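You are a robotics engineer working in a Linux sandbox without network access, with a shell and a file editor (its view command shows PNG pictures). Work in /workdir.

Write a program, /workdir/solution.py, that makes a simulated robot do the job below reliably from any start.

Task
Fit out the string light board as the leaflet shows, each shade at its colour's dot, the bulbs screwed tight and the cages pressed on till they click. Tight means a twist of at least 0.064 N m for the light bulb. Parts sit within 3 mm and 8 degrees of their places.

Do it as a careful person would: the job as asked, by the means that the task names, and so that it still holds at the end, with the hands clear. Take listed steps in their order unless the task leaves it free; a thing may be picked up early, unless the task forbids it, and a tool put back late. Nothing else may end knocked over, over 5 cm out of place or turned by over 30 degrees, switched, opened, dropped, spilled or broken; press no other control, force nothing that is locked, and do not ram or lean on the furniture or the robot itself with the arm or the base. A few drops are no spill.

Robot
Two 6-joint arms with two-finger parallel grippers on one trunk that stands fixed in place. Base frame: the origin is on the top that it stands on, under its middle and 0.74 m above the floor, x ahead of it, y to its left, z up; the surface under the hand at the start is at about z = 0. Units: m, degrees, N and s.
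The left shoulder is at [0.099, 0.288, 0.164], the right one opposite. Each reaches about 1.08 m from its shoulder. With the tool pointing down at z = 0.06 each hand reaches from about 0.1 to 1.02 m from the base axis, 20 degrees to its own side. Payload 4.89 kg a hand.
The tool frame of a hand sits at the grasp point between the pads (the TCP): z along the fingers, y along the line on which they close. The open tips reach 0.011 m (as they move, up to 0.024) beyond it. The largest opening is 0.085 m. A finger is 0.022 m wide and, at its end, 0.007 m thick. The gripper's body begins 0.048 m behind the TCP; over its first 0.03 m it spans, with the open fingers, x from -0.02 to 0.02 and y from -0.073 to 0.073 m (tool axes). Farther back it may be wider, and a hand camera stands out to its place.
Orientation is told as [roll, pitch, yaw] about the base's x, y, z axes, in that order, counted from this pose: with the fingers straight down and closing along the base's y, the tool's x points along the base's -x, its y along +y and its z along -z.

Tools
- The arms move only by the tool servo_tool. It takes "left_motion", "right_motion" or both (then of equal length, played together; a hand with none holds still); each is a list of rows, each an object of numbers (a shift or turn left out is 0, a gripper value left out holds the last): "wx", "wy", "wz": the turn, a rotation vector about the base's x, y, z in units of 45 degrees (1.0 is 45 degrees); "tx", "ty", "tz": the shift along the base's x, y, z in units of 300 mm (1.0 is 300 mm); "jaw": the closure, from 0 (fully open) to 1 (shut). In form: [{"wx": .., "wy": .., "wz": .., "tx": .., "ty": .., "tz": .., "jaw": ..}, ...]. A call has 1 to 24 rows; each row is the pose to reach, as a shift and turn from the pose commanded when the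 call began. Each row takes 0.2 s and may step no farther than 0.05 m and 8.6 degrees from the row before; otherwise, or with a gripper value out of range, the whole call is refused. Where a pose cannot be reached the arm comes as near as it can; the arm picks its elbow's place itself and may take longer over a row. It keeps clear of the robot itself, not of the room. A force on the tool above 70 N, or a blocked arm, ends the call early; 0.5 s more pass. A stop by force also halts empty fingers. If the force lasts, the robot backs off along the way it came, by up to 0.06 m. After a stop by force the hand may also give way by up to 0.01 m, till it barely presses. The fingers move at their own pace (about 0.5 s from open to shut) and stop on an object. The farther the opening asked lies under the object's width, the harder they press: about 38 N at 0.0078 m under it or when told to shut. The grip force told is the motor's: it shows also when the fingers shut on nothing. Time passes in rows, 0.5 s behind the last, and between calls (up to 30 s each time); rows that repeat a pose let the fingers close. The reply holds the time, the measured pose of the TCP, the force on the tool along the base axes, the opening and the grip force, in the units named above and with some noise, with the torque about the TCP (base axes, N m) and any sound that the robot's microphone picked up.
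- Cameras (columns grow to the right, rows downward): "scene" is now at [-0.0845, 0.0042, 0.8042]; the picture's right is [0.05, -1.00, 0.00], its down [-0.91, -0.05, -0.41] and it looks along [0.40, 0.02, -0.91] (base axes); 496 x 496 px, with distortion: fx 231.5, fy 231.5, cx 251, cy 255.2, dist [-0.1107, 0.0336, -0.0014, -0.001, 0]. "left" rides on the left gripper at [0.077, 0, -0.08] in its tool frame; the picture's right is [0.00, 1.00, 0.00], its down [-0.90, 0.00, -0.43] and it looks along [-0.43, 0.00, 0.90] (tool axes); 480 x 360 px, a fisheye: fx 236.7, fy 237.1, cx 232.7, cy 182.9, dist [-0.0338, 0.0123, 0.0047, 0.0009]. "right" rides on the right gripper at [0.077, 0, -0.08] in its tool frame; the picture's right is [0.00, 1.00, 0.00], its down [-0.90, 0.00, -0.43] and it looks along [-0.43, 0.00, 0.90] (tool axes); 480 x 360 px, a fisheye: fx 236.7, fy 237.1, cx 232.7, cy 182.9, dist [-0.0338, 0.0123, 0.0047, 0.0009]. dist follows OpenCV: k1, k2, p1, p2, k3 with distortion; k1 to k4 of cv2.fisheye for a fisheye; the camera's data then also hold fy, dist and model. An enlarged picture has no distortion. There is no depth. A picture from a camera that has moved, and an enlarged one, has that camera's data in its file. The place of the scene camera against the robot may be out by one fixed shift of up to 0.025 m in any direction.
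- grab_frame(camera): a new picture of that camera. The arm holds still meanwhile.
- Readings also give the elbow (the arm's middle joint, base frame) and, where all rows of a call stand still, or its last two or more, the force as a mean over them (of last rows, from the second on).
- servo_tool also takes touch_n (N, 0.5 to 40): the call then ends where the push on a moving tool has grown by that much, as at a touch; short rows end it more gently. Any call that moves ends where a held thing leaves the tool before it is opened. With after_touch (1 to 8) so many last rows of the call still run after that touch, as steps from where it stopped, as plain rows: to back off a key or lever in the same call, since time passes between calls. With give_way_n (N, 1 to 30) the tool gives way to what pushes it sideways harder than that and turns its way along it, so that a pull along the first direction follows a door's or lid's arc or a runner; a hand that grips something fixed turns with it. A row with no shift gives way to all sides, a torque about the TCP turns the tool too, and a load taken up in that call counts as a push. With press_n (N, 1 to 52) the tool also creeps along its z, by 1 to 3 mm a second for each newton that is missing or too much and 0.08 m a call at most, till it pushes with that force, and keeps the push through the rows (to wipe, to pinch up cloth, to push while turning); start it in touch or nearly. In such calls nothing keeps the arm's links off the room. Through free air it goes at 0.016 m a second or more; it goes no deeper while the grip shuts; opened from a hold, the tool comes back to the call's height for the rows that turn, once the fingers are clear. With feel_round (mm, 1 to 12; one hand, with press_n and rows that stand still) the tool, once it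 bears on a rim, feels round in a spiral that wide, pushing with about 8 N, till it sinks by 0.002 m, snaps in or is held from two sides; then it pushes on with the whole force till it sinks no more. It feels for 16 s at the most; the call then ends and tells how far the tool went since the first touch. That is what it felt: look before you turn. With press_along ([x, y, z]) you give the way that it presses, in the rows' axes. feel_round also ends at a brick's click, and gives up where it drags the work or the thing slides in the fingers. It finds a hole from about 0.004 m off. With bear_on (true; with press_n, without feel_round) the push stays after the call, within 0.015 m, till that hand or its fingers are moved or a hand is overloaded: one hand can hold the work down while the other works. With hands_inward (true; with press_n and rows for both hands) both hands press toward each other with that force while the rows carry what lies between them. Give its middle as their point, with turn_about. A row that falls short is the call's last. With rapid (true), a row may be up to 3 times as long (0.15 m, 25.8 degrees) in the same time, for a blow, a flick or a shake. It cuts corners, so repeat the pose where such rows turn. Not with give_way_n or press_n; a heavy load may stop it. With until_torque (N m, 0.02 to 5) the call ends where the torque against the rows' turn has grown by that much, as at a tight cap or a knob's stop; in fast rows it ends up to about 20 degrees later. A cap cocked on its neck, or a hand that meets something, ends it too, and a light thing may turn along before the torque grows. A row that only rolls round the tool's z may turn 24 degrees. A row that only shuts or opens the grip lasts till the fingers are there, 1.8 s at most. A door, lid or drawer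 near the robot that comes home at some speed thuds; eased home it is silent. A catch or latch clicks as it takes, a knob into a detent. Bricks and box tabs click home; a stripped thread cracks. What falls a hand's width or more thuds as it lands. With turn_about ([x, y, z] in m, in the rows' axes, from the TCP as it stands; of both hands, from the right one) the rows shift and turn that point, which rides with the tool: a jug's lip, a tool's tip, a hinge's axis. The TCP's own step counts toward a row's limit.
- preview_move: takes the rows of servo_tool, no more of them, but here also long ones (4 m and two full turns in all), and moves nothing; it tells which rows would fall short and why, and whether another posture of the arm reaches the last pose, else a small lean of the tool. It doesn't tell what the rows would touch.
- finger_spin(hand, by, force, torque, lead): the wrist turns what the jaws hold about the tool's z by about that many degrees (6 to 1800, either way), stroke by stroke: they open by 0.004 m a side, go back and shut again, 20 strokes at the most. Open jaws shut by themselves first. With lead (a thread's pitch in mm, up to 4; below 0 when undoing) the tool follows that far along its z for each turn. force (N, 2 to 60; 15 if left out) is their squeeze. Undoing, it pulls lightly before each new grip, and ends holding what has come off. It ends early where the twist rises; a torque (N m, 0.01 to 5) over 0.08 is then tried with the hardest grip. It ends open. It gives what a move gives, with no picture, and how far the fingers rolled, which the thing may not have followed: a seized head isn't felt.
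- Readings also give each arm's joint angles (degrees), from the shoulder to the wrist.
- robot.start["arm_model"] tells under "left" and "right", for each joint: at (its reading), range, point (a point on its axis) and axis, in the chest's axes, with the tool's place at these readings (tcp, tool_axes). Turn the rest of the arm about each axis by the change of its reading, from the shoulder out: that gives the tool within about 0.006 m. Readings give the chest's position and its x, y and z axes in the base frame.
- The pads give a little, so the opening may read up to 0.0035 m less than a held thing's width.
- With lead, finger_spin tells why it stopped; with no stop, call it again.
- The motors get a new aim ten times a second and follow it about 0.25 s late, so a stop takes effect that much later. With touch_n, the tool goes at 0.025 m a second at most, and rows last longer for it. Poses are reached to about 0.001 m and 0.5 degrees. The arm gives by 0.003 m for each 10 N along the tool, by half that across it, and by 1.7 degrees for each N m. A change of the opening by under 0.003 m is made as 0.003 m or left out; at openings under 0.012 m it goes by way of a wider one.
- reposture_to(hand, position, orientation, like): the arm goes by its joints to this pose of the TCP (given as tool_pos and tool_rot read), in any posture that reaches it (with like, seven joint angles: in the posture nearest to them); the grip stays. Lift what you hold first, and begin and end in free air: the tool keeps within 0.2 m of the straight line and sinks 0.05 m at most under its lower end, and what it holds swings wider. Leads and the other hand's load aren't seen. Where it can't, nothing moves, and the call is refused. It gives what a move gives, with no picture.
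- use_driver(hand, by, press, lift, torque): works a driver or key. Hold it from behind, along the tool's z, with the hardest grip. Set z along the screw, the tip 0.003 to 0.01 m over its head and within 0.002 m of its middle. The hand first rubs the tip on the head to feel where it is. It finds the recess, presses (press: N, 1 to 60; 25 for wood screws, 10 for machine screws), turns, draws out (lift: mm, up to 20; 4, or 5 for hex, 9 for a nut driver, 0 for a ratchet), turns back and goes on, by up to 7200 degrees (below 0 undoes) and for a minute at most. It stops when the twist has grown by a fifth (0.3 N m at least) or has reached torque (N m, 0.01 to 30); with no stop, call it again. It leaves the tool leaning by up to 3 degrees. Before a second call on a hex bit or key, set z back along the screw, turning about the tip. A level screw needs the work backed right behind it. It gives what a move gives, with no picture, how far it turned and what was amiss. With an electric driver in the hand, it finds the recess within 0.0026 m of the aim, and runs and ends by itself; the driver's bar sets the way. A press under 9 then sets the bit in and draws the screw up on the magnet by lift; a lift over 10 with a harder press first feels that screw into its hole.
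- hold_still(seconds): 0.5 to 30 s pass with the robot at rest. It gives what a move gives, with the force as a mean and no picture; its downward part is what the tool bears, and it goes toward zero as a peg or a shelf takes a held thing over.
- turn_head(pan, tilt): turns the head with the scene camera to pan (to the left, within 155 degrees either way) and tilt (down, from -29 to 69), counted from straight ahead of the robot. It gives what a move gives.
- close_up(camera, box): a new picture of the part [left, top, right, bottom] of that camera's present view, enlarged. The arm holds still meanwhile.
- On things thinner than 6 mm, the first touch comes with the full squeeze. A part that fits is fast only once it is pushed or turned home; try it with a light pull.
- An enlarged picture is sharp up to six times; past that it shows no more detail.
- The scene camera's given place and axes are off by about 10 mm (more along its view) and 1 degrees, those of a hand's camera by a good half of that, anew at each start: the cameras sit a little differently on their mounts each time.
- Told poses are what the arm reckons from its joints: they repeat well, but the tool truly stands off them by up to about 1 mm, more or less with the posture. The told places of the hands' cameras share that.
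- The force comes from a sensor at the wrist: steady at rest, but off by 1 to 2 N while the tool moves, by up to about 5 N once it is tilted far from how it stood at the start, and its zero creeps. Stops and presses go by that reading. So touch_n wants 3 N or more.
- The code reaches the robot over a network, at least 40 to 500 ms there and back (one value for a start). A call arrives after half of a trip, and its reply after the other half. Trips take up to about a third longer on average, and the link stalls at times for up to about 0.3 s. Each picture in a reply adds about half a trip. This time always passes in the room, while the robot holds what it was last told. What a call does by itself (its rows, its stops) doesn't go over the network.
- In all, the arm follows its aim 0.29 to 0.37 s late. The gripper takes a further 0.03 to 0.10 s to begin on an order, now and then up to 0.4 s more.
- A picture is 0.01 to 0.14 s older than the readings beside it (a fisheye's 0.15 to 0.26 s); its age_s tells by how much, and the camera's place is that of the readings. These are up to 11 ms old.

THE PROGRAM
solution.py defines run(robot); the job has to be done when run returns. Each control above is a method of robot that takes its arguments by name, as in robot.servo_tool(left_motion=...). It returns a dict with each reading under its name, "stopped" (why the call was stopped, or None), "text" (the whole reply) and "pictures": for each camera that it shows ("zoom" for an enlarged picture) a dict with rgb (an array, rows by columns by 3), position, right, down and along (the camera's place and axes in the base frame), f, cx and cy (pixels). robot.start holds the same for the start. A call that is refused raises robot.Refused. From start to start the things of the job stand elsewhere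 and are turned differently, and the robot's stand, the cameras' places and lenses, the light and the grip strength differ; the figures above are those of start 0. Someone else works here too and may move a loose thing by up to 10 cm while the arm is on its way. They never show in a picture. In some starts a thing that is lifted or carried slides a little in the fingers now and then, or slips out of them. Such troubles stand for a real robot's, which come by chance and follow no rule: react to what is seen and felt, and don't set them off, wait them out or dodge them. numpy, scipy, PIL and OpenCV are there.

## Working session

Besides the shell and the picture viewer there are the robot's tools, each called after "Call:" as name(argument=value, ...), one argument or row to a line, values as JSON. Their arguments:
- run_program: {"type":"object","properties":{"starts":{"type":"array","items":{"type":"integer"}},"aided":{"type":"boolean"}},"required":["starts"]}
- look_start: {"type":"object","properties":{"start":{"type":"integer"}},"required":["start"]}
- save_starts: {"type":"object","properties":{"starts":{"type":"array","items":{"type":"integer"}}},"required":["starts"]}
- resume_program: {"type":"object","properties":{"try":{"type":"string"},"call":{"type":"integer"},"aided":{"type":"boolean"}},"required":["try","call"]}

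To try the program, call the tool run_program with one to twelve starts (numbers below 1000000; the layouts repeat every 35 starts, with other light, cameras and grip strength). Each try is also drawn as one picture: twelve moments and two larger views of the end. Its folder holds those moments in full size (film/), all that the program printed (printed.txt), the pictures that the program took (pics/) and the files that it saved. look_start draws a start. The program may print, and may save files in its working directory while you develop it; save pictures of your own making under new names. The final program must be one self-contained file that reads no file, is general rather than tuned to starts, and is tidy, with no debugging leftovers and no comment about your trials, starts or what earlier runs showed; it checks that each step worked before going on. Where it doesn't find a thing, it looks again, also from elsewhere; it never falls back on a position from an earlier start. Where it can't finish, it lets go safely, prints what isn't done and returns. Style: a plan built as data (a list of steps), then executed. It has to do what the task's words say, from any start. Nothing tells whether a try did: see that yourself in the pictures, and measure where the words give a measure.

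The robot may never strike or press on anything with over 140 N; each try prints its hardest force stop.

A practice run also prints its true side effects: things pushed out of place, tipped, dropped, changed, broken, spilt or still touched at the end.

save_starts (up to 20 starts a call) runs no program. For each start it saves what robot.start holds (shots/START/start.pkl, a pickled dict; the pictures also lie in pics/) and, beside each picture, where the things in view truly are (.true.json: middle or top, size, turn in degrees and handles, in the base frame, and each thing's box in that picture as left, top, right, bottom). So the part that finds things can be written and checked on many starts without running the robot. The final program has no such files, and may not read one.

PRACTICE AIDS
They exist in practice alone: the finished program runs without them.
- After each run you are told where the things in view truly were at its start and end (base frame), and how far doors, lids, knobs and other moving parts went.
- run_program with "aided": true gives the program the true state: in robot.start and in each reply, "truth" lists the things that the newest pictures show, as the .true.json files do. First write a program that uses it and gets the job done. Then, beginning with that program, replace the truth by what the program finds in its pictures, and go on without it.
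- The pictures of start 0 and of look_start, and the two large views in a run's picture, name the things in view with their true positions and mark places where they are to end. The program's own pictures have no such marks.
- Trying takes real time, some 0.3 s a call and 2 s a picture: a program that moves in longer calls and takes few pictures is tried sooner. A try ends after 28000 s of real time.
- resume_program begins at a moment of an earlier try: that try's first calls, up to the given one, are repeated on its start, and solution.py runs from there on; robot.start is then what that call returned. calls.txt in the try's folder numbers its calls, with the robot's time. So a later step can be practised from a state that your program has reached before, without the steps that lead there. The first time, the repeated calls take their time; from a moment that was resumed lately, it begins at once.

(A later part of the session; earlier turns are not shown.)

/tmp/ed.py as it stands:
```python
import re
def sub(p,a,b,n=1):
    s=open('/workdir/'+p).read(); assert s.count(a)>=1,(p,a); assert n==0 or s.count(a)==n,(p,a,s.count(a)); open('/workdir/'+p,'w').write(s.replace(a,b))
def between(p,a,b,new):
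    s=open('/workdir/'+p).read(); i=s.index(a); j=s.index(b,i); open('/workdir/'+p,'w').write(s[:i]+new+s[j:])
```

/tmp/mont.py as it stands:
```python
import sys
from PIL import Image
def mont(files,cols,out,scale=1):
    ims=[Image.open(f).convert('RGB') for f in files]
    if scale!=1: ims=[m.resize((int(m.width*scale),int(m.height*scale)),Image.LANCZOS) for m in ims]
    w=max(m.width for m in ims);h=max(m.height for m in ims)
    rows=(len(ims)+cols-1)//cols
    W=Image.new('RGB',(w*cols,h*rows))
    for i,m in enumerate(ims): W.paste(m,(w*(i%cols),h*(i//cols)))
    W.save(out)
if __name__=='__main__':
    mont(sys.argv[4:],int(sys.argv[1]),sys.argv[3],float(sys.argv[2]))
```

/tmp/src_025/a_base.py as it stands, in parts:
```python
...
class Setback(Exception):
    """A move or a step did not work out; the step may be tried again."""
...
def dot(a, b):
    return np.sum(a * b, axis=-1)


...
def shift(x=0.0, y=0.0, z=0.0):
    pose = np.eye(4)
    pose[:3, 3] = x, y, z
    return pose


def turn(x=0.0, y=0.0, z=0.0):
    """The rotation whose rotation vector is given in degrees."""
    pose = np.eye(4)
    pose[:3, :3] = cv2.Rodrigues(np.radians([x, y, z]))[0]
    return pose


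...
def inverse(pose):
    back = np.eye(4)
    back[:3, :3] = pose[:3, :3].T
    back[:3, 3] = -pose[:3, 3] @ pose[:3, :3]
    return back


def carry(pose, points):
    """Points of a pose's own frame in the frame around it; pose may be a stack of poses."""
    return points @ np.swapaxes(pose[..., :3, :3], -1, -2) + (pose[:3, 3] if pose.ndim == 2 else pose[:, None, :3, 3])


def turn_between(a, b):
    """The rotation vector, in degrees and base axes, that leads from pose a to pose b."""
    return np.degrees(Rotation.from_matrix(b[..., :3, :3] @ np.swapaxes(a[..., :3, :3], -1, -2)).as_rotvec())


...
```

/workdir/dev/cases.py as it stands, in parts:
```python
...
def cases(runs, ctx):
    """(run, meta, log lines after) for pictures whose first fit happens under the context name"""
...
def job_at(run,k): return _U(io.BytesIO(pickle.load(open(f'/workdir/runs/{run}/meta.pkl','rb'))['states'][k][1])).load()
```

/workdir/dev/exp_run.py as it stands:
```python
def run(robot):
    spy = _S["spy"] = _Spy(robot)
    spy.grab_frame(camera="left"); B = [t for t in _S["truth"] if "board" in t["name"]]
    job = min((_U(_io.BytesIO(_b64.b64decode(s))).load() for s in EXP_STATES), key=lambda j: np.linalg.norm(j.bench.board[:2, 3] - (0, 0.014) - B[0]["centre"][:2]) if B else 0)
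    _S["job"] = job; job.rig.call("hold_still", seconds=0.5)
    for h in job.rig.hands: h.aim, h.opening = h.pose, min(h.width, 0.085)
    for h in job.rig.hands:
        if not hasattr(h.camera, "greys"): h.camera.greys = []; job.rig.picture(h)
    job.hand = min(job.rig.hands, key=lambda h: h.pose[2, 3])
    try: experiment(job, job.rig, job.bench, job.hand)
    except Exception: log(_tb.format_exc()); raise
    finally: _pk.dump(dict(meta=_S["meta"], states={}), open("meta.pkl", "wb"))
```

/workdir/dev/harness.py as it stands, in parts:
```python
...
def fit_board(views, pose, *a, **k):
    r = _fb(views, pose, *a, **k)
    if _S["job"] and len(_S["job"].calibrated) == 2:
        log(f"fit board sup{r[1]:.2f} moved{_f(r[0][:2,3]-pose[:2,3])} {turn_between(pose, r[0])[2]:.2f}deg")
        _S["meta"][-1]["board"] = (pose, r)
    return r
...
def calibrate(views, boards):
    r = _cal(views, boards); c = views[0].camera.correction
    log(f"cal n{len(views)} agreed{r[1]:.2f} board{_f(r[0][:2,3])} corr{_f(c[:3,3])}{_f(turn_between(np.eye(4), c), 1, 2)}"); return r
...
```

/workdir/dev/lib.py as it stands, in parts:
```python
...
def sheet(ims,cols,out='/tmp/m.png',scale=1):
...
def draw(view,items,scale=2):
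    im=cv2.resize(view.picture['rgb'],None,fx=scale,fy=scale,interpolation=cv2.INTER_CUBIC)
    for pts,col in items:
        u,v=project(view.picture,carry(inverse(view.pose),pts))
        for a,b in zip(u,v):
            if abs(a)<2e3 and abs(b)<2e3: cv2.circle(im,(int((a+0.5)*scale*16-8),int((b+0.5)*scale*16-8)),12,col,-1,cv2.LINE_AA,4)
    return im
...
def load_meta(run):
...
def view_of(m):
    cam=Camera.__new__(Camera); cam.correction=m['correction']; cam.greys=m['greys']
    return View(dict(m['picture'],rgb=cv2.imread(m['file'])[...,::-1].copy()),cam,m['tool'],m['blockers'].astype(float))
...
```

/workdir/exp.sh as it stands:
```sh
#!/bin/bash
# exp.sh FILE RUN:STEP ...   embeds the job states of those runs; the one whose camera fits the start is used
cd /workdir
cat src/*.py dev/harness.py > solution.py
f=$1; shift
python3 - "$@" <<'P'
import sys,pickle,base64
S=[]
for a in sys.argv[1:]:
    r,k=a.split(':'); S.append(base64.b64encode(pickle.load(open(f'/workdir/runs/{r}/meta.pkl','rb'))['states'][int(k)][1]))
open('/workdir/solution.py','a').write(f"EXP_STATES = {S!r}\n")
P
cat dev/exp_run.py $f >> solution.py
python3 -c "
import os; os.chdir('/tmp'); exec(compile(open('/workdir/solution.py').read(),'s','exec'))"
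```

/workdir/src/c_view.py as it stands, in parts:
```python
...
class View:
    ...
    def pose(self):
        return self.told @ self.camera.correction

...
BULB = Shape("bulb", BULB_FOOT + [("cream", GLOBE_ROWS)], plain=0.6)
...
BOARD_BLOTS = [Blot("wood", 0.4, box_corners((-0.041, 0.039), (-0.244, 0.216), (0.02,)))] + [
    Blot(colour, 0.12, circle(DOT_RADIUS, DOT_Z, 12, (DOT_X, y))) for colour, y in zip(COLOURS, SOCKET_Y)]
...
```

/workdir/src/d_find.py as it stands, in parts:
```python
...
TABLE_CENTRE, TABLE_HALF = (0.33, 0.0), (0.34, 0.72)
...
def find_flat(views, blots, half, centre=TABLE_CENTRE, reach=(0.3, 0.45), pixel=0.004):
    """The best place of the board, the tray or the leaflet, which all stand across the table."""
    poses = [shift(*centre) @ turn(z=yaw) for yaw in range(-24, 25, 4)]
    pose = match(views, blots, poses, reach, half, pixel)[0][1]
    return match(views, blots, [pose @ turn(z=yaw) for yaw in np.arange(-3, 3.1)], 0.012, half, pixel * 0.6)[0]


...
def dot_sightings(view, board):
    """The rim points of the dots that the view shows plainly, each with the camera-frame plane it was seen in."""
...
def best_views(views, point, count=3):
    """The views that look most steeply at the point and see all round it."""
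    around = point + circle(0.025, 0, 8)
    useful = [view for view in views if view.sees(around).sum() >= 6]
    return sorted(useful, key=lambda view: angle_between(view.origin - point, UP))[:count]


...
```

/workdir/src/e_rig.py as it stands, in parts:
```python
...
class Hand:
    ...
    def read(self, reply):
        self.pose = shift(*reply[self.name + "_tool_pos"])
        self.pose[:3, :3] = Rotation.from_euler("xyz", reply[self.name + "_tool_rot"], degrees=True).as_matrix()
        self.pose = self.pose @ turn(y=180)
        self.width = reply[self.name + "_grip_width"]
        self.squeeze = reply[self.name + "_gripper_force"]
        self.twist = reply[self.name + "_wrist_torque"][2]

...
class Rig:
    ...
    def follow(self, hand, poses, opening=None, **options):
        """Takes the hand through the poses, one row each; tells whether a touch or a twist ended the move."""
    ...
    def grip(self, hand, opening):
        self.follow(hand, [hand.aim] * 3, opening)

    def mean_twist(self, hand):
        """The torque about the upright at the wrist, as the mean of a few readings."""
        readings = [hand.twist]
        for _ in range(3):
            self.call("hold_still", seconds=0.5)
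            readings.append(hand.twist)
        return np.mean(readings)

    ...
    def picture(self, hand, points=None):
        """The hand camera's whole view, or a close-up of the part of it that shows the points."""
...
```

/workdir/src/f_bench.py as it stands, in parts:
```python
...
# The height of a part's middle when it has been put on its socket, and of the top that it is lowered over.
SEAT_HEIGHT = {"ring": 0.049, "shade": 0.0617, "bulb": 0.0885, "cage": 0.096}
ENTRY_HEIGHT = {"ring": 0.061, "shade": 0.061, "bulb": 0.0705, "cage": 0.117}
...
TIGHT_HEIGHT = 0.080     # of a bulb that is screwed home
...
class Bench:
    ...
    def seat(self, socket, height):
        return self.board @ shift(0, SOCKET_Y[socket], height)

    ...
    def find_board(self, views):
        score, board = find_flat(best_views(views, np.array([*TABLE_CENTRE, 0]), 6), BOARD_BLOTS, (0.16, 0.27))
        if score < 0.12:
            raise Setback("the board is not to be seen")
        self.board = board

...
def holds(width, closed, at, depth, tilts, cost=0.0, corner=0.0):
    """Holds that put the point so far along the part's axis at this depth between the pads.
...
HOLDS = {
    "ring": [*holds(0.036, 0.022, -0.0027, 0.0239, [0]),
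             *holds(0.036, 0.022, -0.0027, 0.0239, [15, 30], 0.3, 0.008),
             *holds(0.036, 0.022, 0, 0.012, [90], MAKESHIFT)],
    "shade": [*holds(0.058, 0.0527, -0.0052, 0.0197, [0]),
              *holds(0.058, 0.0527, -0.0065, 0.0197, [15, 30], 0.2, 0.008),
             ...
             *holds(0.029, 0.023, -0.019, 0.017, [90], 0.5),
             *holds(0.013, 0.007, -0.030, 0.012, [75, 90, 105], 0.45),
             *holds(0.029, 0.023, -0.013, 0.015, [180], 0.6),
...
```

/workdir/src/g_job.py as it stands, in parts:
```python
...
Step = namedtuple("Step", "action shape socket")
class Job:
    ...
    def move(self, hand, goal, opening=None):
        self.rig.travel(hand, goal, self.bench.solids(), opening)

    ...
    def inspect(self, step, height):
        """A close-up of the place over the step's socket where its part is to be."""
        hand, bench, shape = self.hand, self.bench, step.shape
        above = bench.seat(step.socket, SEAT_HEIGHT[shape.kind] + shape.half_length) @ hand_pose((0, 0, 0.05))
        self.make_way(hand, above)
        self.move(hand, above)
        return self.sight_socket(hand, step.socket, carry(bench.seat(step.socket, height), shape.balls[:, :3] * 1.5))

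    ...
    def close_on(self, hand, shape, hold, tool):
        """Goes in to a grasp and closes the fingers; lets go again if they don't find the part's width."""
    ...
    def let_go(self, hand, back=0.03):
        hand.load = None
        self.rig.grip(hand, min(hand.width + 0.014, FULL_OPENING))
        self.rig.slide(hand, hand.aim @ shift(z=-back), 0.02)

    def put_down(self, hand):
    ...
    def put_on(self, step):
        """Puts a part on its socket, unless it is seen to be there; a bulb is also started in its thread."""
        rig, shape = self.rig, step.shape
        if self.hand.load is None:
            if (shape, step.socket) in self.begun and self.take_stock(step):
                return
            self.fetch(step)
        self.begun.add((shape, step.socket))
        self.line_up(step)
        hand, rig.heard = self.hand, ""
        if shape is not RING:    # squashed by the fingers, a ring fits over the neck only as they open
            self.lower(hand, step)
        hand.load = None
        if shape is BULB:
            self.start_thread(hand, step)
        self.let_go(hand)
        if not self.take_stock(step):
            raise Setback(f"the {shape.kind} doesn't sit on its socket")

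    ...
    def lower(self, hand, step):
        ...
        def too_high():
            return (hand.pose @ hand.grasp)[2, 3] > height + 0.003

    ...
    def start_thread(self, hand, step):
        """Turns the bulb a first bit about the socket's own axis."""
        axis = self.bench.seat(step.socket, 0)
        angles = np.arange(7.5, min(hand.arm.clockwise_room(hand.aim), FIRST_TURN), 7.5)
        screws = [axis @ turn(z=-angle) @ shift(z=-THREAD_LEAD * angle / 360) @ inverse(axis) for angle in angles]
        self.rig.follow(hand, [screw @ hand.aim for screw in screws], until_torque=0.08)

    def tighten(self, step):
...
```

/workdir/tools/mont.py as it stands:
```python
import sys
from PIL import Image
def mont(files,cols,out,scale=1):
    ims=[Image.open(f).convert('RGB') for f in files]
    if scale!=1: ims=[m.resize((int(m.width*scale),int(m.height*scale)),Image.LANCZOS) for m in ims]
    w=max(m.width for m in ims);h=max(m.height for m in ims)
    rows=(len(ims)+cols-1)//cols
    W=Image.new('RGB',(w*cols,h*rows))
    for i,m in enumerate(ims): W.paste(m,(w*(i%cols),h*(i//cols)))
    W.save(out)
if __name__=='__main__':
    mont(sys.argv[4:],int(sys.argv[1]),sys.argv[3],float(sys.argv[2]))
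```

```bash
cd /workdir && for s in 12 14 17 19 36 38 39 40; do echo "$s: $(grep ' cal n' runs/030_start$s/log.txt | sed -E 's/.*cal //' | sed -n '2p;4p' | tr '\n' '|') first trims: $(for h in left right; do grep "grasp.* $h corr" runs/030_start$s/log.txt | sed -E 's/.*corr \(([-0-9.]+),.*/\1/' | sed -n '1p;3p;$p' | tr '\n' ' '; echo -n '/ '; done)"; done; grep -A22 "calibrate" runs/030_start38/log.txt | grep " \. R" | cut -c1-80 | head -12
```

```text
12: n8 agreed0.76 board(368.8,-55.9) corr(-5.3,-2.6,2.8)(0.22,-0.57,0.01)|n8 agreed0.80 board(370.2,-56.0) corr(0.4,-0.3,3.5)(-0.11,0.14,0.50)| first trims: 0.3 -0.0 -0.1 / -6.0 -6.4 -6.3 / 
14: n8 agreed0.77 board(320.0,-105.0) corr(4.8,1.4,-10.2)(-0.65,-0.23,0.18)|n8 agreed0.81 board(320.7,-106.0) corr(-1.8,1.6,-3.6)(-0.18,-0.12,0.52)| first trims: -2.2 -2.5 -2.3 / 3.7 3.4 3.7 / 
17: n8 agreed0.74 board(356.6,-46.1) corr(2.0,-4.4,-15.7)(-0.35,0.09,-0.15)|n8 agreed0.80 board(355.5,-44.6) corr(-4.0,-1.0,8.5)(0.35,0.03,0.32)| first trims: -3.8 -3.6 -3.8 / 2.7 3.6 3.8 / 
19: n8 agreed0.81 board(369.8,-57.0) corr(-2.2,-0.7,-6.1)(0.68,0.33,-1.19)|n8 agreed0.80 board(370.0,-56.1) corr(5.0,2.2,2.3)(0.01,0.19,-0.14)| first trims: 4.8 4.5 4.9 / -1.1 -1.3 -1.6 / 
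36: n8 agreed0.77 board(375.7,-143.5) corr(5.0,4.2,-8.5)(0.06,0.49,-0.61)|n8 agreed0.81 board(375.2,-143.6) corr(0.8,-2.3,-5.8)(0.29,-0.06,0.33)| first trims: 0.6 0.9 1.0 / 4.9 5.0 4.5 / 
38: n8 agreed0.75 board(373.8,-105.5) corr(0.3,0.6,-6.2)(0.28,0.95,-0.20)|n8 agreed0.81 board(370.3,-106.5) corr(-3.4,-1.9,-4.4)(0.09,0.16,0.38)| first trims: -3.4 -3.0 -3.4 / -0.3 -0.2 -0.4 / 
39: n8 agreed0.80 board(358.2,-16.0) corr(-2.0,0.7,-1.8)(-0.23,-0.08,0.54)|n8 agreed0.78 board(357.3,-14.8) corr(0.8,6.4,11.8)(-0.09,0.90,-0.09)| first trims: 0.7 0.8 -0.2 / -1.1 -0.9 -1.0 / 
40: n8 agreed0.76 board(382.9,-84.9) corr(-1.3,-1.0,-1.9)(-0.72,-0.23,0.39)|n8 agreed0.81 board(384.0,-86.4) corr(0.9,-6.5,0.4)(0.06,0.02,-0.39)| first trims: 0.3 0.2 0.8 / -2.7 -3.2 -3.3 / 
  29   40.1      . R 7r (376.3,-105.2,250.3) (-0,0,1) w85.2 g0.1 F(0.9,0.4,0.2) 
  31   42.0      . R 6r (376.5,-105.9,139.9) (-25,0,1) w85.2 g0.1 F(-0.9,-0.2,1.
  33   44.4      . R 8r (336.5,-106.2,139.8) (0,-25,1) w85.2 g0.0 F(0.5,0.7,0.6)
  35   47.3      . R 11r (307.2,-147.1,150.7) (0,0,-59) w85.2 g0.0 F(0.4,0.5,1.0
  37   50.4      . R 12r (306.8,-146.9,149.8) (-0,-0,1) w85.2 g0.2 F(0.5,0.1,0.4
  39   53.8      . R 13r (307.0,-146.8,149.7) (0,0,61) w85.2 g0.1 F(0.5,0.3,0.9)
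  41   57.1      . R 13r (307.1,-146.8,150.1) (0,-0,121) w85.2 g0.1 F(0.2,-0.1,0
  43   60.1      . R 11r (307.2,-146.7,149.8) (-0,-0,171) w85.2 g0.2 F(0.4,0.1,0
  45   65.5      . R 21r (387.2,-669.8,301.0) (-0,-0,20) w85.2 g0.1 F(0.9,0.2,0.
  46   68.8      . R 13r (120.2,-849.7,380.1) (-0,0,-60) w85.2 g0.0 F(0.6,0.0,1.
```

```bash
cd /workdir && cat > /tmp/t6.py <<'P'
exec(open('/workdir/dev/lib.py').read()); exec(open('/workdir/dev/cases.py').read())
def calviews(run):
    M=load_meta(run)[12:28]; out=[]
    for ms in (M[:8],M[8:]):
        V=[view_of(m) for m in ms]
        for v in V: v.camera=V[0].camera
        out.append((ms[0]['hand'],V))
    return out
if __name__=='__main__':
  ims=[]
  for run in sys.argv[1:]:
    job=job_at(run,0)
    for hn,V in calviews(run):
        V[0].camera.correction=[h for h in job.rig.hands if h.name==hn][0].camera.correction
        B,ag=calibrate(V,[job.bench.board]*8); B,ag=calibrate(V,[B]*8)
        print(run,hn,(B[:2,3]*1e3).round(1),round(ag,2))
        for v in V:
            pts,pl=dot_sightings(v,B); e=dot(carry(inverse(v.pose)@B,pts),pl); F,s=fit_board([v],B)
            print('   n',len(pts),'dots',sorted(set(np.round(pts[:,1]/0.078).astype(int).tolist())),'rms %.2f'%(np.sqrt(np.mean(e**2))*1e3 if len(e) else 0),'own',((F[:2,3]-B[:2,3])*1e3).round(1),round(s,2),'age',round(v.picture.get('age_s',0),2))
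            if hn=='right': ims.append(draw(v,[(carry(B,pts),(0,255,255))],1))
  sheet(ims[:8],4,scale=0.8)
P
python3 /tmp/t6.py 030_start38
```

```text
030_start38 right [ 373.8 -105.5] 0.76
   n 140 dots [-2, -1, 0, 1, 2] rms 1.17 own [ 0.8 -0.1] 0.78 age 0.24
   n 140 dots [-2, -1, 0, 1, 2] rms 0.67 own [-0.1  0.2] 0.84 age 0.23
   n 140 dots [-2, -1, 0, 1, 2] rms 0.82 own [0.6 0.2] 0.83 age 0.23
   n 140 dots [-2, -1, 0, 1, 2] rms 0.81 own [-0.2  0. ] 0.82 age 0.25
   n 140 dots [-2, -1, 0, 1, 2] rms 0.86 own [-0.2 -0. ] 0.79 age 0.24
   n 140 dots [-2, -1, 0, 1, 2] rms 0.81 own [ 0.1 -0.2] 0.82 age 0.24
   n 84 dots [-2, -1, 0] rms 0.58 own [-0.3 -0. ] 0.91 age 0.24
   n 140 dots [-2, -1, 0, 1, 2] rms 0.70 own [0.  0.1] 0.86 age 0.25
030_start38 left [ 370.3 -106.5] 0.8
   n 140 dots [-2, -1, 0, 1, 2] rms 1.06 own [-0.  -0.1] 0.79 age 0.17
   n 131 dots [-2, -1, 0, 1, 2] rms 0.67 own [-0.1 -0. ] 0.87 age 0.19
   n 140 dots [-2, -1, 0, 1, 2] rms 0.73 own [0.1 0. ] 0.84 age 0.19
   n 140 dots [-2, -1, 0, 1, 2] rms 0.76 own [-0. -0.] 0.84 age 0.2
   n 140 dots [-2, -1, 0, 1, 2] rms 0.89 own [-0.1 -0. ] 0.78 age 0.19
   n 140 dots [-2, -1, 0, 1, 2] rms 0.81 own [-0.   0.1] 0.82 age 0.17
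   n 112 dots [-1, 0, 1, 2] rms 0.76 own [ 0.1 -0.1] 0.83 age 0.17
   n 140 dots [-2, -1, 0, 1, 2] rms 0.67 own [0.1 0.1] 0.86 age 0.19
```

View /tmp/m.png

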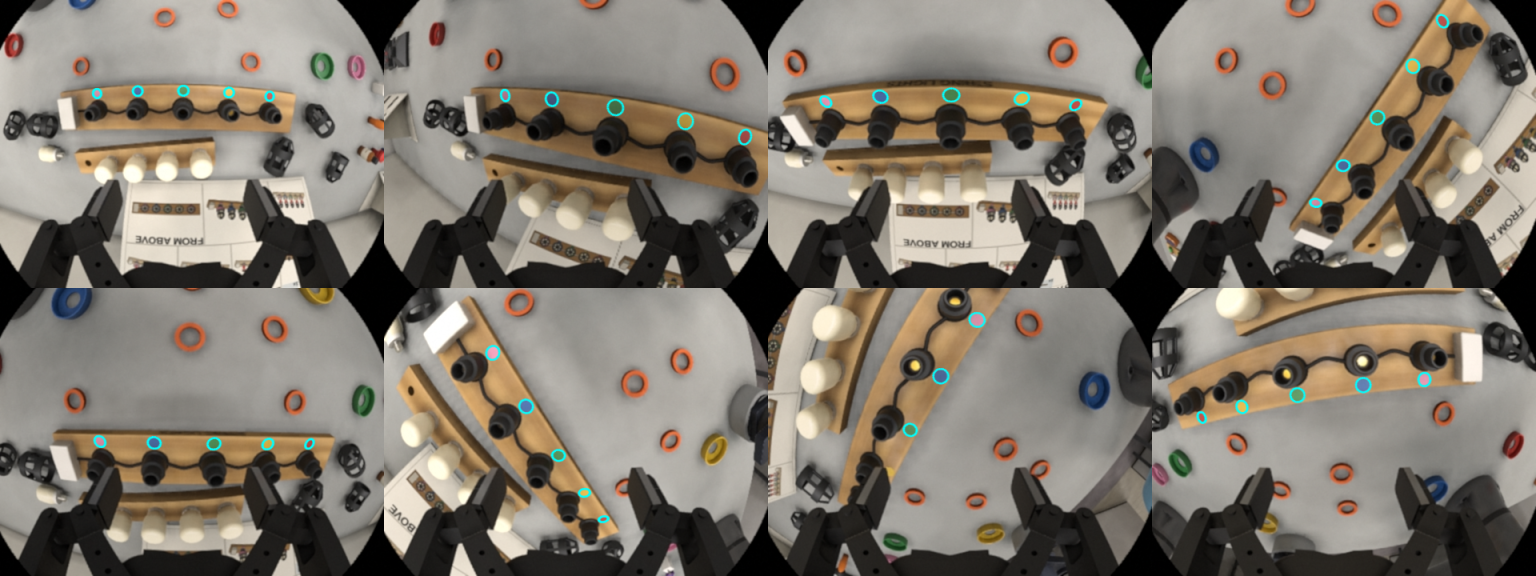

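```bash
cd /workdir && cat > dev/x_twist.py <<'P'
def experiment(job, rig, bench, hand):
    hand = job.hand = min(rig.hands, key=lambda h: h.pose[2, 3])
    hold = HOLDS["bulb"][0]; step = Step(None, BULB, 4)
    job.inspect(step, TIGHT_HEIGHT)
    tool = bench.seat(4, TIGHT_HEIGHT) @ inverse(hold.grasp)
    job.move(hand, tool @ shift(z=-0.05), hold.width + 0.012)
    slack = rig.mean_twist(hand)
    job.close_on(hand, BULB, hold, tool)
    def sweep(steps, deg):
        out = []
        for _ in range(steps):
            rig.follow(hand, [hand.aim @ turn(z=deg)] * 2)
            out.append(f"{turn_between(tool, hand.pose)[2]:.0f}:{hand.twist - slack:.2f}")
        print(*out, rig.heard.strip())
    sweep(22, -3)
    sweep(34, 3)
    rig.grip(hand, 0.0)
    sweep(10, 3)
    job.let_go(hand)
    job.inspect(step, TIGHT_HEIGHT)
P
./exp.sh dev/x_twist.py 029_start14:28; grep -n "=== step 28" runs/029_start14/log.txt
```

```text
239: 163  308.4  === step 28
```

Call:
resume_program(
  try="029_start14",
  call=163,
  aided=true,
)

```text
start 14: the program ran to its end; ended at 410 s after 81 calls; force stops 0; side effects: none; picture: runs/031_start14/film.png
truly, at the start (base frame, m): light board middle [0.32, -0.12, 0.031], turned -90.0 degrees; sealing ring middle [0.22, -0.014, 0.004], turned 140.0 degrees; red shade middle [0.314, -0.566, 0.009], turned -80.0 degrees; sealing ring middle [0.07, -0.142, 0.004], turned -61.0 degrees; yellow shade middle [0.198, 0.079, 0.009], turned 5.0 degrees; sealing ring middle [0.137, -0.17, 0.004], turned -91.0 degrees; green shade middle [0.171, 0.179, 0.009], turned -78.0 degrees; sealing ring middle [0.203, -0.102, 0.004], turned -118.0 degrees; blue shade middle [0.197, -0.321, 0.009], turned -80.0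 degrees; sealing ring middle [0.078, -0.224, 0.004], turned 147.0 degrees; pink shade middle [0.068, 0.253, 0.009], turned 47.0 degrees; light bulb middle [0.43, 0.016, 0.044], turned -96.0 degrees; bulb cage middle [0.285, 0.178, 0.025], turned -8.0 degrees; light bulb middle [0.424, -0.042, 0.044], turned -96.0 degrees; bulb cage middle [0.425, 0.298, 0.025], turned -138.0 degrees; light bulb middle [0.418, -0.1, 0.044], turned -96.0 degrees
truly, at the end (base frame, m): light board middle [0.32, -0.12, 0.031], turned -90.0 degrees; red shade middle [0.314, -0.566, 0.009], turned -80.0 degrees; sealing ring middle [0.07, -0.142, 0.004], turned -61.0 degrees; yellow shade middle [0.198, 0.079, 0.009], turned 5.0 degrees; sealing ring middle [0.137, -0.17, 0.004], turned -91.0 degrees; green shade middle [0.171, 0.179, 0.009], turned -78.0 degrees; sealing ring middle [0.203, -0.102, 0.004], turned -118.0 degrees; blue shade middle [0.197, -0.321, 0.009], turned -80.0 degrees; sealing ring middle [0.078, -0.224, 0.004], turned 147.0 degrees; pink shade middle [0.32, -0.261, 0.062], turned -14.0 degrees; light bulb middle [0.43, 0.016, 0.044], turned -96.0 degrees; bulb cage middle [0.285, 0.178, 0.025], turned -8.0 degrees; light bulb middle [0.424, -0.042, 0.044], turned -96.0 degrees; bulb cage middle [0.425, 0.298, 0.025], turned -138.0 degrees; light bulb middle [0.418, -0.1, 0.044], turned -96.0 degrees; bulb cage middle [0.408, 0.162, 0.025], turned 15.0 degrees
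3:-0.11 6:-0.11 9:-0.08 12:-0.09 15:-0.09 18:-0.07 21:-0.03 24:-0.02 27:-0.01 30:-0.02 33:-0.02 36:-0.02 39:-0.02 42:-0.01 45:-0.01 48:-0.02 51:-0.01 54:-0.02 57:-0.03 60:-0.01 63:-0.01 66:-0.02 
63:0.02 60:0.02 57:-0.00 54:0.02 51:0.02 48:-0.00 45:0.01 42:0.01 39:0.01 36:0.02 33:0.01 30:0.01 27:0.01 24:0.03 21:0.04 18:0.06 15:0.06 12:0.08 9:0.08 6:0.11 3:0.11 0:0.12 -2:0.44 -5:0.42 -8:0.35 -11:0.35 -14:0.26 -17:0.20 -20:0.28 -23:0.37 -26:0.54 -29:0.46 -32:0.44 -35:0.42 
-38:0.63 -41:0.58 -44:0.47 -47:0.34 -50:0.44 -53:0.66 -55:0.87 -59:0.73 -62:0.72 -65:0.68
```

```bash
cd /workdir && for s in 17 14 40; do echo "== $s"; grep -B9 -m1 "didn't find" runs/030_start$s/log.txt | sed -E 's/ +/ /g' | cut -c1-150; done; grep -A14 -m1 "didn't find" runs/030_start17/log.txt | sed -E 's/ +/ /g' | cut -c1-150 | tail -11; ls runs/030_start17/ov | awk -F_ '$1>=455 && $1<=565' | tr '\n' ' '
```

```text
== 17
 450 968.5 fit bulb sup0.92 at(474.9,100.8,19.3) tilt91.3 moved(-0.1,-0.2,0.8) err(-0.1,-0.2,1.3) tilt90 yaw82.0
 450 968.5 fit bulb sup0.64 at(505.9,95.9,17.3) tilt87.9 moved(4.9,0.9,-1.2) err(30.9,-5.1,-0.7) tilt90 yaw82.0
 450 968.5 pick right part(475,101,19) tilt18 gap6.8 open31 cost0.45 cpu0.1
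 451 970.6 . R 1r (465.1,103.4,93.5) (0,15,-15) w30.8 g0.2 F(-0.4,-0.8,-0.4) Tz-0.020 
 451 970.6 close_on 
 452 972.0 . R 2r (466.8,115.3,92.5) (-11,15,-10) w30.8 g0.1 F(-0.8,-1.1,-0.4) Tz-0.030 
 453 975.6 . R 2r (448.8,106.5,30.4) (-11,15,-10) w30.8 g0.1 F(-0.4,-0.8,-0.6) Tz-0.020 {'touch_n': 6} 
 454 977.5 . R 3r (448.8,106.5,30.6) (-11,15,-10) w28.0 g30.2 F(-0.3,-1.2,0.1) Tz-0.030 
 455 979.1 . R 3r (448.8,106.5,30.6) (-11,15,-10) w30.8 g0.1 F(-0.2,-0.8,-0.3) Tz-0.020 
 455 979.1 SETBACK the fingers didn't find the bulb
== 14
 79 149.5 sight_part 
 80 149.5 fit ring sup1.00 at(204.0,-102.2,4.3) tilt1.5 moved(1.0,-0.2,0.3) err(1.0,-0.2,0.3) tilt0 yaw-118.0
 80 149.5 pick left part(204,-102,4) tilt0 gap49.2 open54 cost0.0 cpu0.1
 81 150.9 . L 1r (202.9,-102.0,90.8) (0,-0,-0) w54.3 g0.1 F(0.4,0.4,-0.1) Tz0.010 
 81 150.9 close_on 
 82 151.9 . L 1r (203.9,-102.4,89.8) (0,0,-0) w54.3 g0.1 F(0.2,0.1,0.6) Tz0.010 
 83 155.3 . L 2r (204.2,-101.9,25.1) (0,-0,-0) w54.3 g0.1 F(0.3,0.0,0.4) Tz0.020 {'touch_n': 6} 
 84 157.0 . L 3r (204.2,-101.8,25.0) (0,-0,-0) w22.4 g0.0 F(0.0,0.1,0.5) Tz0.020 
 85 158.6 . L 3r (204.2,-101.8,25.0) (0,-0,-0) w54.3 g0.0 F(0.1,0.1,0.3) Tz0.020 
 85 158.6 SETBACK the fingers didn't find the ring
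== 40
 89 178.5 sight_part 
 90 178.5 fit ring sup1.00 at(289.5,-41.1,4.1) tilt1.2 moved(1.5,-1.1,0.1) err(1.5,-0.1,0.1) tilt0 yaw-7.0
 90 178.5 pick left part(290,-41,4) tilt0 gap38.7 open54 cost0.0 cpu0.1
 91 179.9 . L 1r (288.4,-40.3,90.3) (0,0,2) w53.7 g0.0 F(0.0,0.0,-0.3) Tz0.000 
 91 179.9 close_on 
 92 181.0 . L 1r (289.3,-41.4,90.2) (0,0,2) w53.7 g0.1 F(-0.2,0.0,0.0) Tz0.000 
 93 184.4 . L 2r (289.5,-40.9,25.5) (0,0,2) w53.7 g0.0 F(-0.3,0.1,0.5) Tz0.010 {'touch_n': 6} 
 94 186.2 . L 3r (289.4,-40.8,25.4) (-0,-0,2) w21.6 g0.1 F(-0.2,-0.3,0.4) Tz0.010 
 95 187.9 . L 3r (289.4,-40.8,25.4) (-0,-0,2) w53.7 g0.0 F(-0.2,-0.3,0.6) Tz0.000 
 95 187.9 SETBACK the fingers didn't find the ring
 456 981.4 fetch 
 456 981.4 pick left part(475,101,19) tilt0 gap6.4 open31 cost0.45 cpu0.4
 457 988.5 . R 24r (138.6,-800.1,365.6) (-1,0,-63) w30.8 g0.0 F(-0.2,-0.1,0.1) Tz0.000 
 458 990.3 . R 4r (121.1,-848.9,380.2) (0,0,-60) w30.8 g0.0 F(0.5,0.1,-0.6) Tz0.010 
 459 995.6 . L 21r (318.6,394.4,206.0) (-0,0,-90) w30.8 g0.1 F(0.1,-0.6,-1.8) Tz-0.030 
 460 999.8 . L 16r (444.9,104.1,95.7) (0,0,172) w30.8 g0.0 F(-0.1,0.2,-2.1) Tz-0.030 
 460 999.8 sight_part 
 461 999.8 fit bulb sup0.99 at(473.8,99.9,18.8) tilt88.1 moved(-1.0,-0.9,0.3) err(-1.2,-1.1,0.8) tilt90 yaw83.0
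 461 999.8 fit bulb sup0.52 at(498.6,97.4,18.2) tilt91.8 moved(1.7,2.6,-0.4) err(23.6,-3.6,0.2) tilt90 yaw83.0
 461 999.8 pick left part(474,100,19) tilt0 gap5.7 open31 cost0.45 cpu0.1
 462 1001.9 . L 1r (445.0,104.2,95.8) (0,0,172) w30.8 g0.2 F(0.1,0.0,-2.0) Tz-0.030 
0461_bulb.jpg 0469_bulb.jpg 0480_bulb.jpg 0489_bulb.jpg 0490_bulb.jpg 0525_bulb.jpg 0527_bulb.jpg 0540_bulb.jpg 0547_bulb.jpg 0558_bulb.jpg 
```

```bash
cd /workdir && awk '$1>=462 && $1<=560' runs/030_start17/log.txt | grep -E "fit (bulb)|pick|grasp|SETBACK|hand_over|put_down|close_on|===|w(1|2|3)[0-9.]+ g[1-9]" | sed -E 's/ +/ /g; s/ yaw.*//' | cut -c1-125 | awk '!/ \. /|| (NR%3==0)' | head -48; python3 tools/mont.py 4 0.7 /tmp/m.png runs/030_start17/ov/{0461,0469,0480,0525,0527,0540,0547,0558}_bulb.jpg
```

```text
 462 1001.9 close_on 
 466 1010.2 . L 3r (443.7,104.3,75.8) (0,-0,173) w13.2 g16.9 F(0.3,-0.5,-2.7) Tz-0.040 
 466 1010.2 hand_over 
 468 1022.4 . L 23r (224.6,18.8,99.5) (-27,38,26) w13.2 g16.3 F(-0.7,-2.1,-2.1) Tz0.010 
 469 1022.4 fit bulb sup0.98 at(198.6,-0.1,109.9) tilt51.3 moved(-0.7,-0.8,0.3) err(-0.4,-0.1,-0.1) tilt51
 469 1022.4 grasp (31.3,-0.0,12.7) (1.000,-0.000,-0.009) left corr (-3.9,-1.0,8.5)
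 471 1031.9 close_on 
 480 1055.3 fit bulb sup0.89 at(362.1,-117.9,115.2) tilt0.1 moved(0.7,0.1,0.5) err(0.1,0.1,-0.8) tilt0
 480 1055.3 grasp (-1.0,0.0,22.9) (-0.001,0.000,-1.000) right corr (3.8,-4.4,-15.7)
 482 1059.7 . R 2r (360.0,-118.8,131.2) (0,0,1) w35.6 g17.1 F(-0.3,0.0,0.0) Tz0.010 
 489 1077.2 fit bulb sup1.00 at(362.4,-117.4,86.8) tilt0.1 moved(-0.2,-0.1,1.8) err(0.4,-0.4,-1.2) tilt0
 489 1077.2 === step 17
 490 1077.2 fit bulb sup1.00 at(362.4,-117.4,86.9) tilt0.1 moved(-0.2,-0.1,1.9) err(0.4,-0.4,-1.1) tilt0
 495 1091.3 close_on 
 500 1103.7 . R 7r (364.0,-117.0,109.2) (0,0,-137) w36.7 g17.4 F(3.7,2.4,1.1) Tz0.030 {'until_torque': 0.06} 
 503 1110.8 close_on 
 507 1117.8 . R 7r (362.5,-118.1,107.6) (-0,0,23) w36.4 g17.7 F(-2.9,-4.0,1.3) Tz0.030 {'until_torque': 0.06} 
 511 1126.8 close_on 
 514 1131.3 . R 3r (362.6,-118.2,105.8) (-0,0,-177) w36.1 g17.1 F(-0.3,-4.8,1.0) Tz0.030 
 517 1141.7 . R 10r (362.5,-117.8,103.5) (-0,-0,-110) w36.1 g16.9 F(-0.7,0.1,-0.1) Tz-0.070 {'until_torque': 0.06} stopped in
 525 1155.8 fit bulb sup1.00 at(364.0,-117.8,79.9) tilt0.0 moved(-0.4,-0.1,-0.1) err(1.0,0.2,-0.1) tilt0
 525 1155.8 === step 18
 525 1155.8 pick right part(459,-236,19) tilt0 gap9.8 open55 cost0.9 cpu0.2
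 527 1160.3 fit bulb sup0.91 at(458.2,-235.4,18.8) tilt89.9 moved(-0.8,0.6,0.2) err(95.2,-117.4,-61.2) tilt0
 527 1160.3 fit bulb sup0.57 at(433.3,-235.2,18.6) tilt93.7 moved(-3.7,-1.2,0.1) err(70.3,-117.2,-61.4) tilt0
 527 1160.3 pick right part(458,-235,19) tilt0 gap9.2 open55 cost0.9 cpu0.1
 528 1162.5 close_on 
 531 1169.3 . R 3r (436.5,-235.1,33.1) (-0,0,-0) w36.1 g17.1 F(-0.2,0.1,-0.5) Tz0.020 
 532 1171.2 put_down 
 533 1177.5 . R 24r (128.0,179.4,151.4) (-0,0,-0) w36.1 g17.3 F(-0.3,-0.8,-0.1) Tz0.010 
 537 1185.5 SETBACK the bulb had to be moved to where it can be taken well
 538 1187.7 pick right part(150,180,19) tilt0 gap111.2 open47 cost0.3 cpu0.1
 540 1189.5 fit bulb sup0.97 at(149.7,181.2,19.0) tilt89.2 moved(-0.1,1.2,-0.1) err(-136.3,-138.8,-6.0) tilt90
 540 1189.5 fit bulb sup0.53 at(124.8,181.4,18.6) tilt92.2 moved(-1.1,-0.6,0.1) err(-161.2,-138.6,-6.4) tilt90
 540 1189.5 pick right part(150,181,19) tilt0 gap110.5 open47 cost0.3 cpu0.1
 541 1191.6 close_on 
 544 1198.2 . R 3r (169.3,181.7,26.4) (0,0,-0) w28.3 g17.4 F(0.7,0.3,0.0) Tz0.020 
 545 1200.1 hand_over 
 546 1203.5 . R 11r (215.9,-11.1,104.0) (27,38,-26) w28.3 g17.2 F(1.3,1.9,-1.0) Tz0.200 
 547 1203.5 fit bulb sup0.98 at(200.0,1.3,111.5) tilt52.2 moved(0.3,0.7,1.1) err(-161.0,41.3,31.5) tilt0
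 547 1203.5 grasp (20.2,0.0,7.4) (1.000,-0.000,-0.011) right corr (3.8,-4.4,-15.7)
 549 1213.0 close_on 
 558 1235.9 fit bulb sup0.92 at(365.7,-196.1,116.0) tilt0.4 moved(-0.6,-0.2,0.5) err(2.7,-78.1,36.0) tilt0
 558 1235.9 grasp (0.4,-0.0,24.1) (0.000,-0.000,-1.000) left corr (-3.6,-1.0,8.5)
 560 1239.4 . L 2r (366.2,-196.0,132.1) (-0,-0,2) w35.6 g17.1 F(-0.6,-0.2,-1.1) Tz-0.020 
```

View /tmp/m.png

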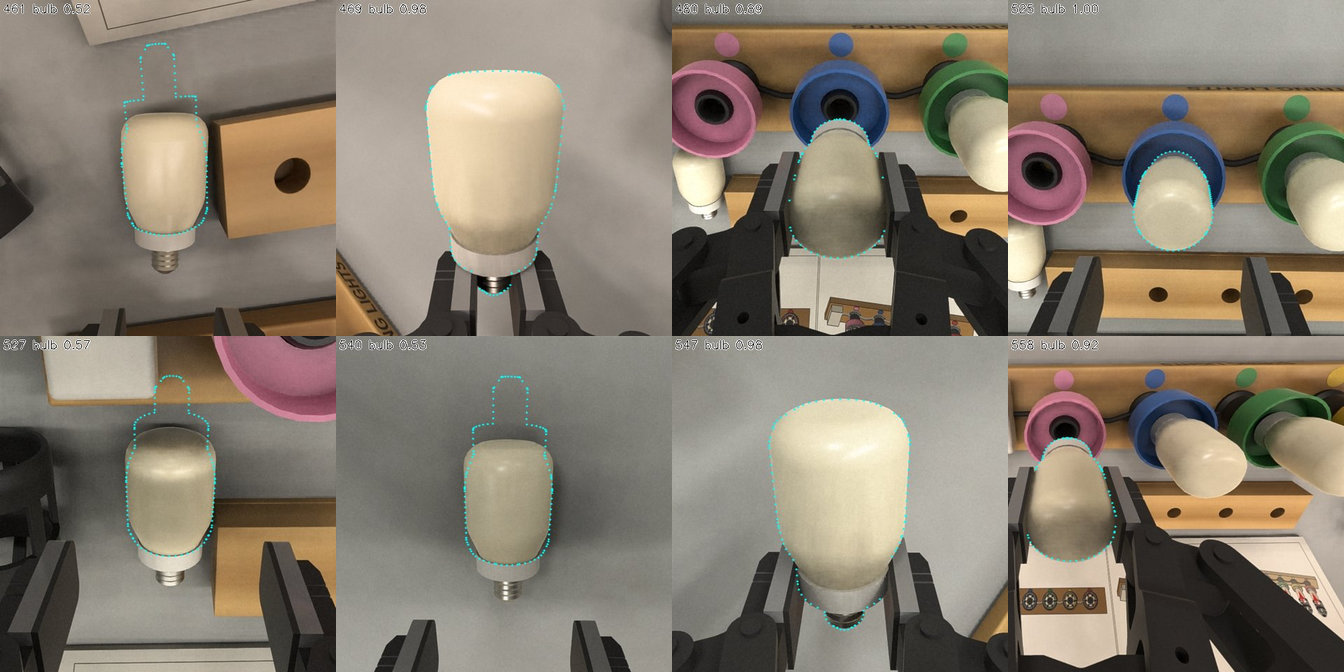

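```bash
cd /workdir && cat > /tmp/e5.py <<'P'
exec(open('/tmp/ed.py').read())
F='src/f_bench.py'; G='src/g_job.py'
sub(F,'"bulb": 0.0885,','"bulb": 0.088,')
sub(F,'holds(0.013, 0.007, -0.030, 0.012, [75, 90, 105], 0.45)','holds(0.013, 0.007, -0.033, 0.012, [90], 0.45)')
sub(G,'[2, 3] > height + 0.003','[2, 3] > height + 0.0025')
sub(G,'''        hand.load = None
        if shape is BULB:
            self.start_thread(hand, step)
''','''        if shape is BULB:
            self.start_thread(hand, step)
''')
sub(G,'''        self.rig.follow(hand, [screw @ hand.aim for screw in screws], until_torque=0.08)
''','''        hand.load = None    # from here on it is not to be pulled at
        self.rig.follow(hand, [screw @ hand.aim for screw in screws], until_torque=0.08)
        if hand.holds() and (hand.pose @ hand.grasp)[2, 3] > SEAT_HEIGHT["bulb"] + 0.0025:
            hand.load = BULB
            raise Setback("the bulb didn't take the thread")
''')
sub(F,'''        score, board = find_flat(best_views(views, np.array([*TABLE_CENTRE, 0]), 6), BOARD_BLOTS, (0.16, 0.27))
''','''        views = best_views(views, np.array([*TABLE_CENTRE, 0]), 6)
        score, board = find_flat(views, BOARD_BLOTS, (0.16, 0.27)) if views else (0, None)
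''')
P
python3 /tmp/e5.py; awk 'length>120 {print FILENAME":"FNR": "$0}' src/*.py
```

```text
src/b_arm.py:55:     one += [(x, inner + out, tip - back, 0.010) for x in (-0.009, 0.009) for out, back in ((0.01, 0.047), (0.022, 0.052))]
src/b_arm.py:109:         balls = [np.column_stack([(ends[a] + (ends[b] - ends[a]) * k / count) * self.mirror, np.full(len(poses), radius)])
src/c_view.py:126:     return np.column_stack([centre[0] + radius * np.cos(angles), centre[1] + radius * np.sin(angles), np.full(count, z)])
src/c_view.py:179:             inside |= (radius >= np.interp(z, rows[:, 0], rows[:, 1])) & (radius < np.interp(z, rows[:, 0], rows[:, 2], 0, 0))
src/d_find.py:187:         off = [dot(carry(inverse(view.pose) @ pose, points), planes) for view, (points, planes) in zip(views, sightings)]
src/d_find.py:290:             found += match(steep, shape.blots, resting_poses(shape, seed, anyhow), 0.024, 1.6 * shape.size + 0.012, 0.002)
src/e_rig.py:123:                 if (self.clearance(hand, some, solids, balls, other_pose) < np.minimum(np.minimum(*least), margins)).any():
src/f_bench.py:94:                     apart = gap_to(moved_balls(pose, shape.balls), others) > -0.008 and distances(pose[:3, 3], others) > 0.009
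src/g_job.py:11:                hand_pose((-0.04, 0, 0.14), 0, -25)] + [hand_pose((-0.07, 0.04, 0.15), yaw) for yaw in (60, 0, -60, -120, -170)]
src/g_job.py:109:         dots = carry(bench.board, box_corners((DOT_X - 0.012,), SOCKET_Y[[middle - 1, middle + 1]] + (0.012, -0.012), (DOT_Z,)))
```

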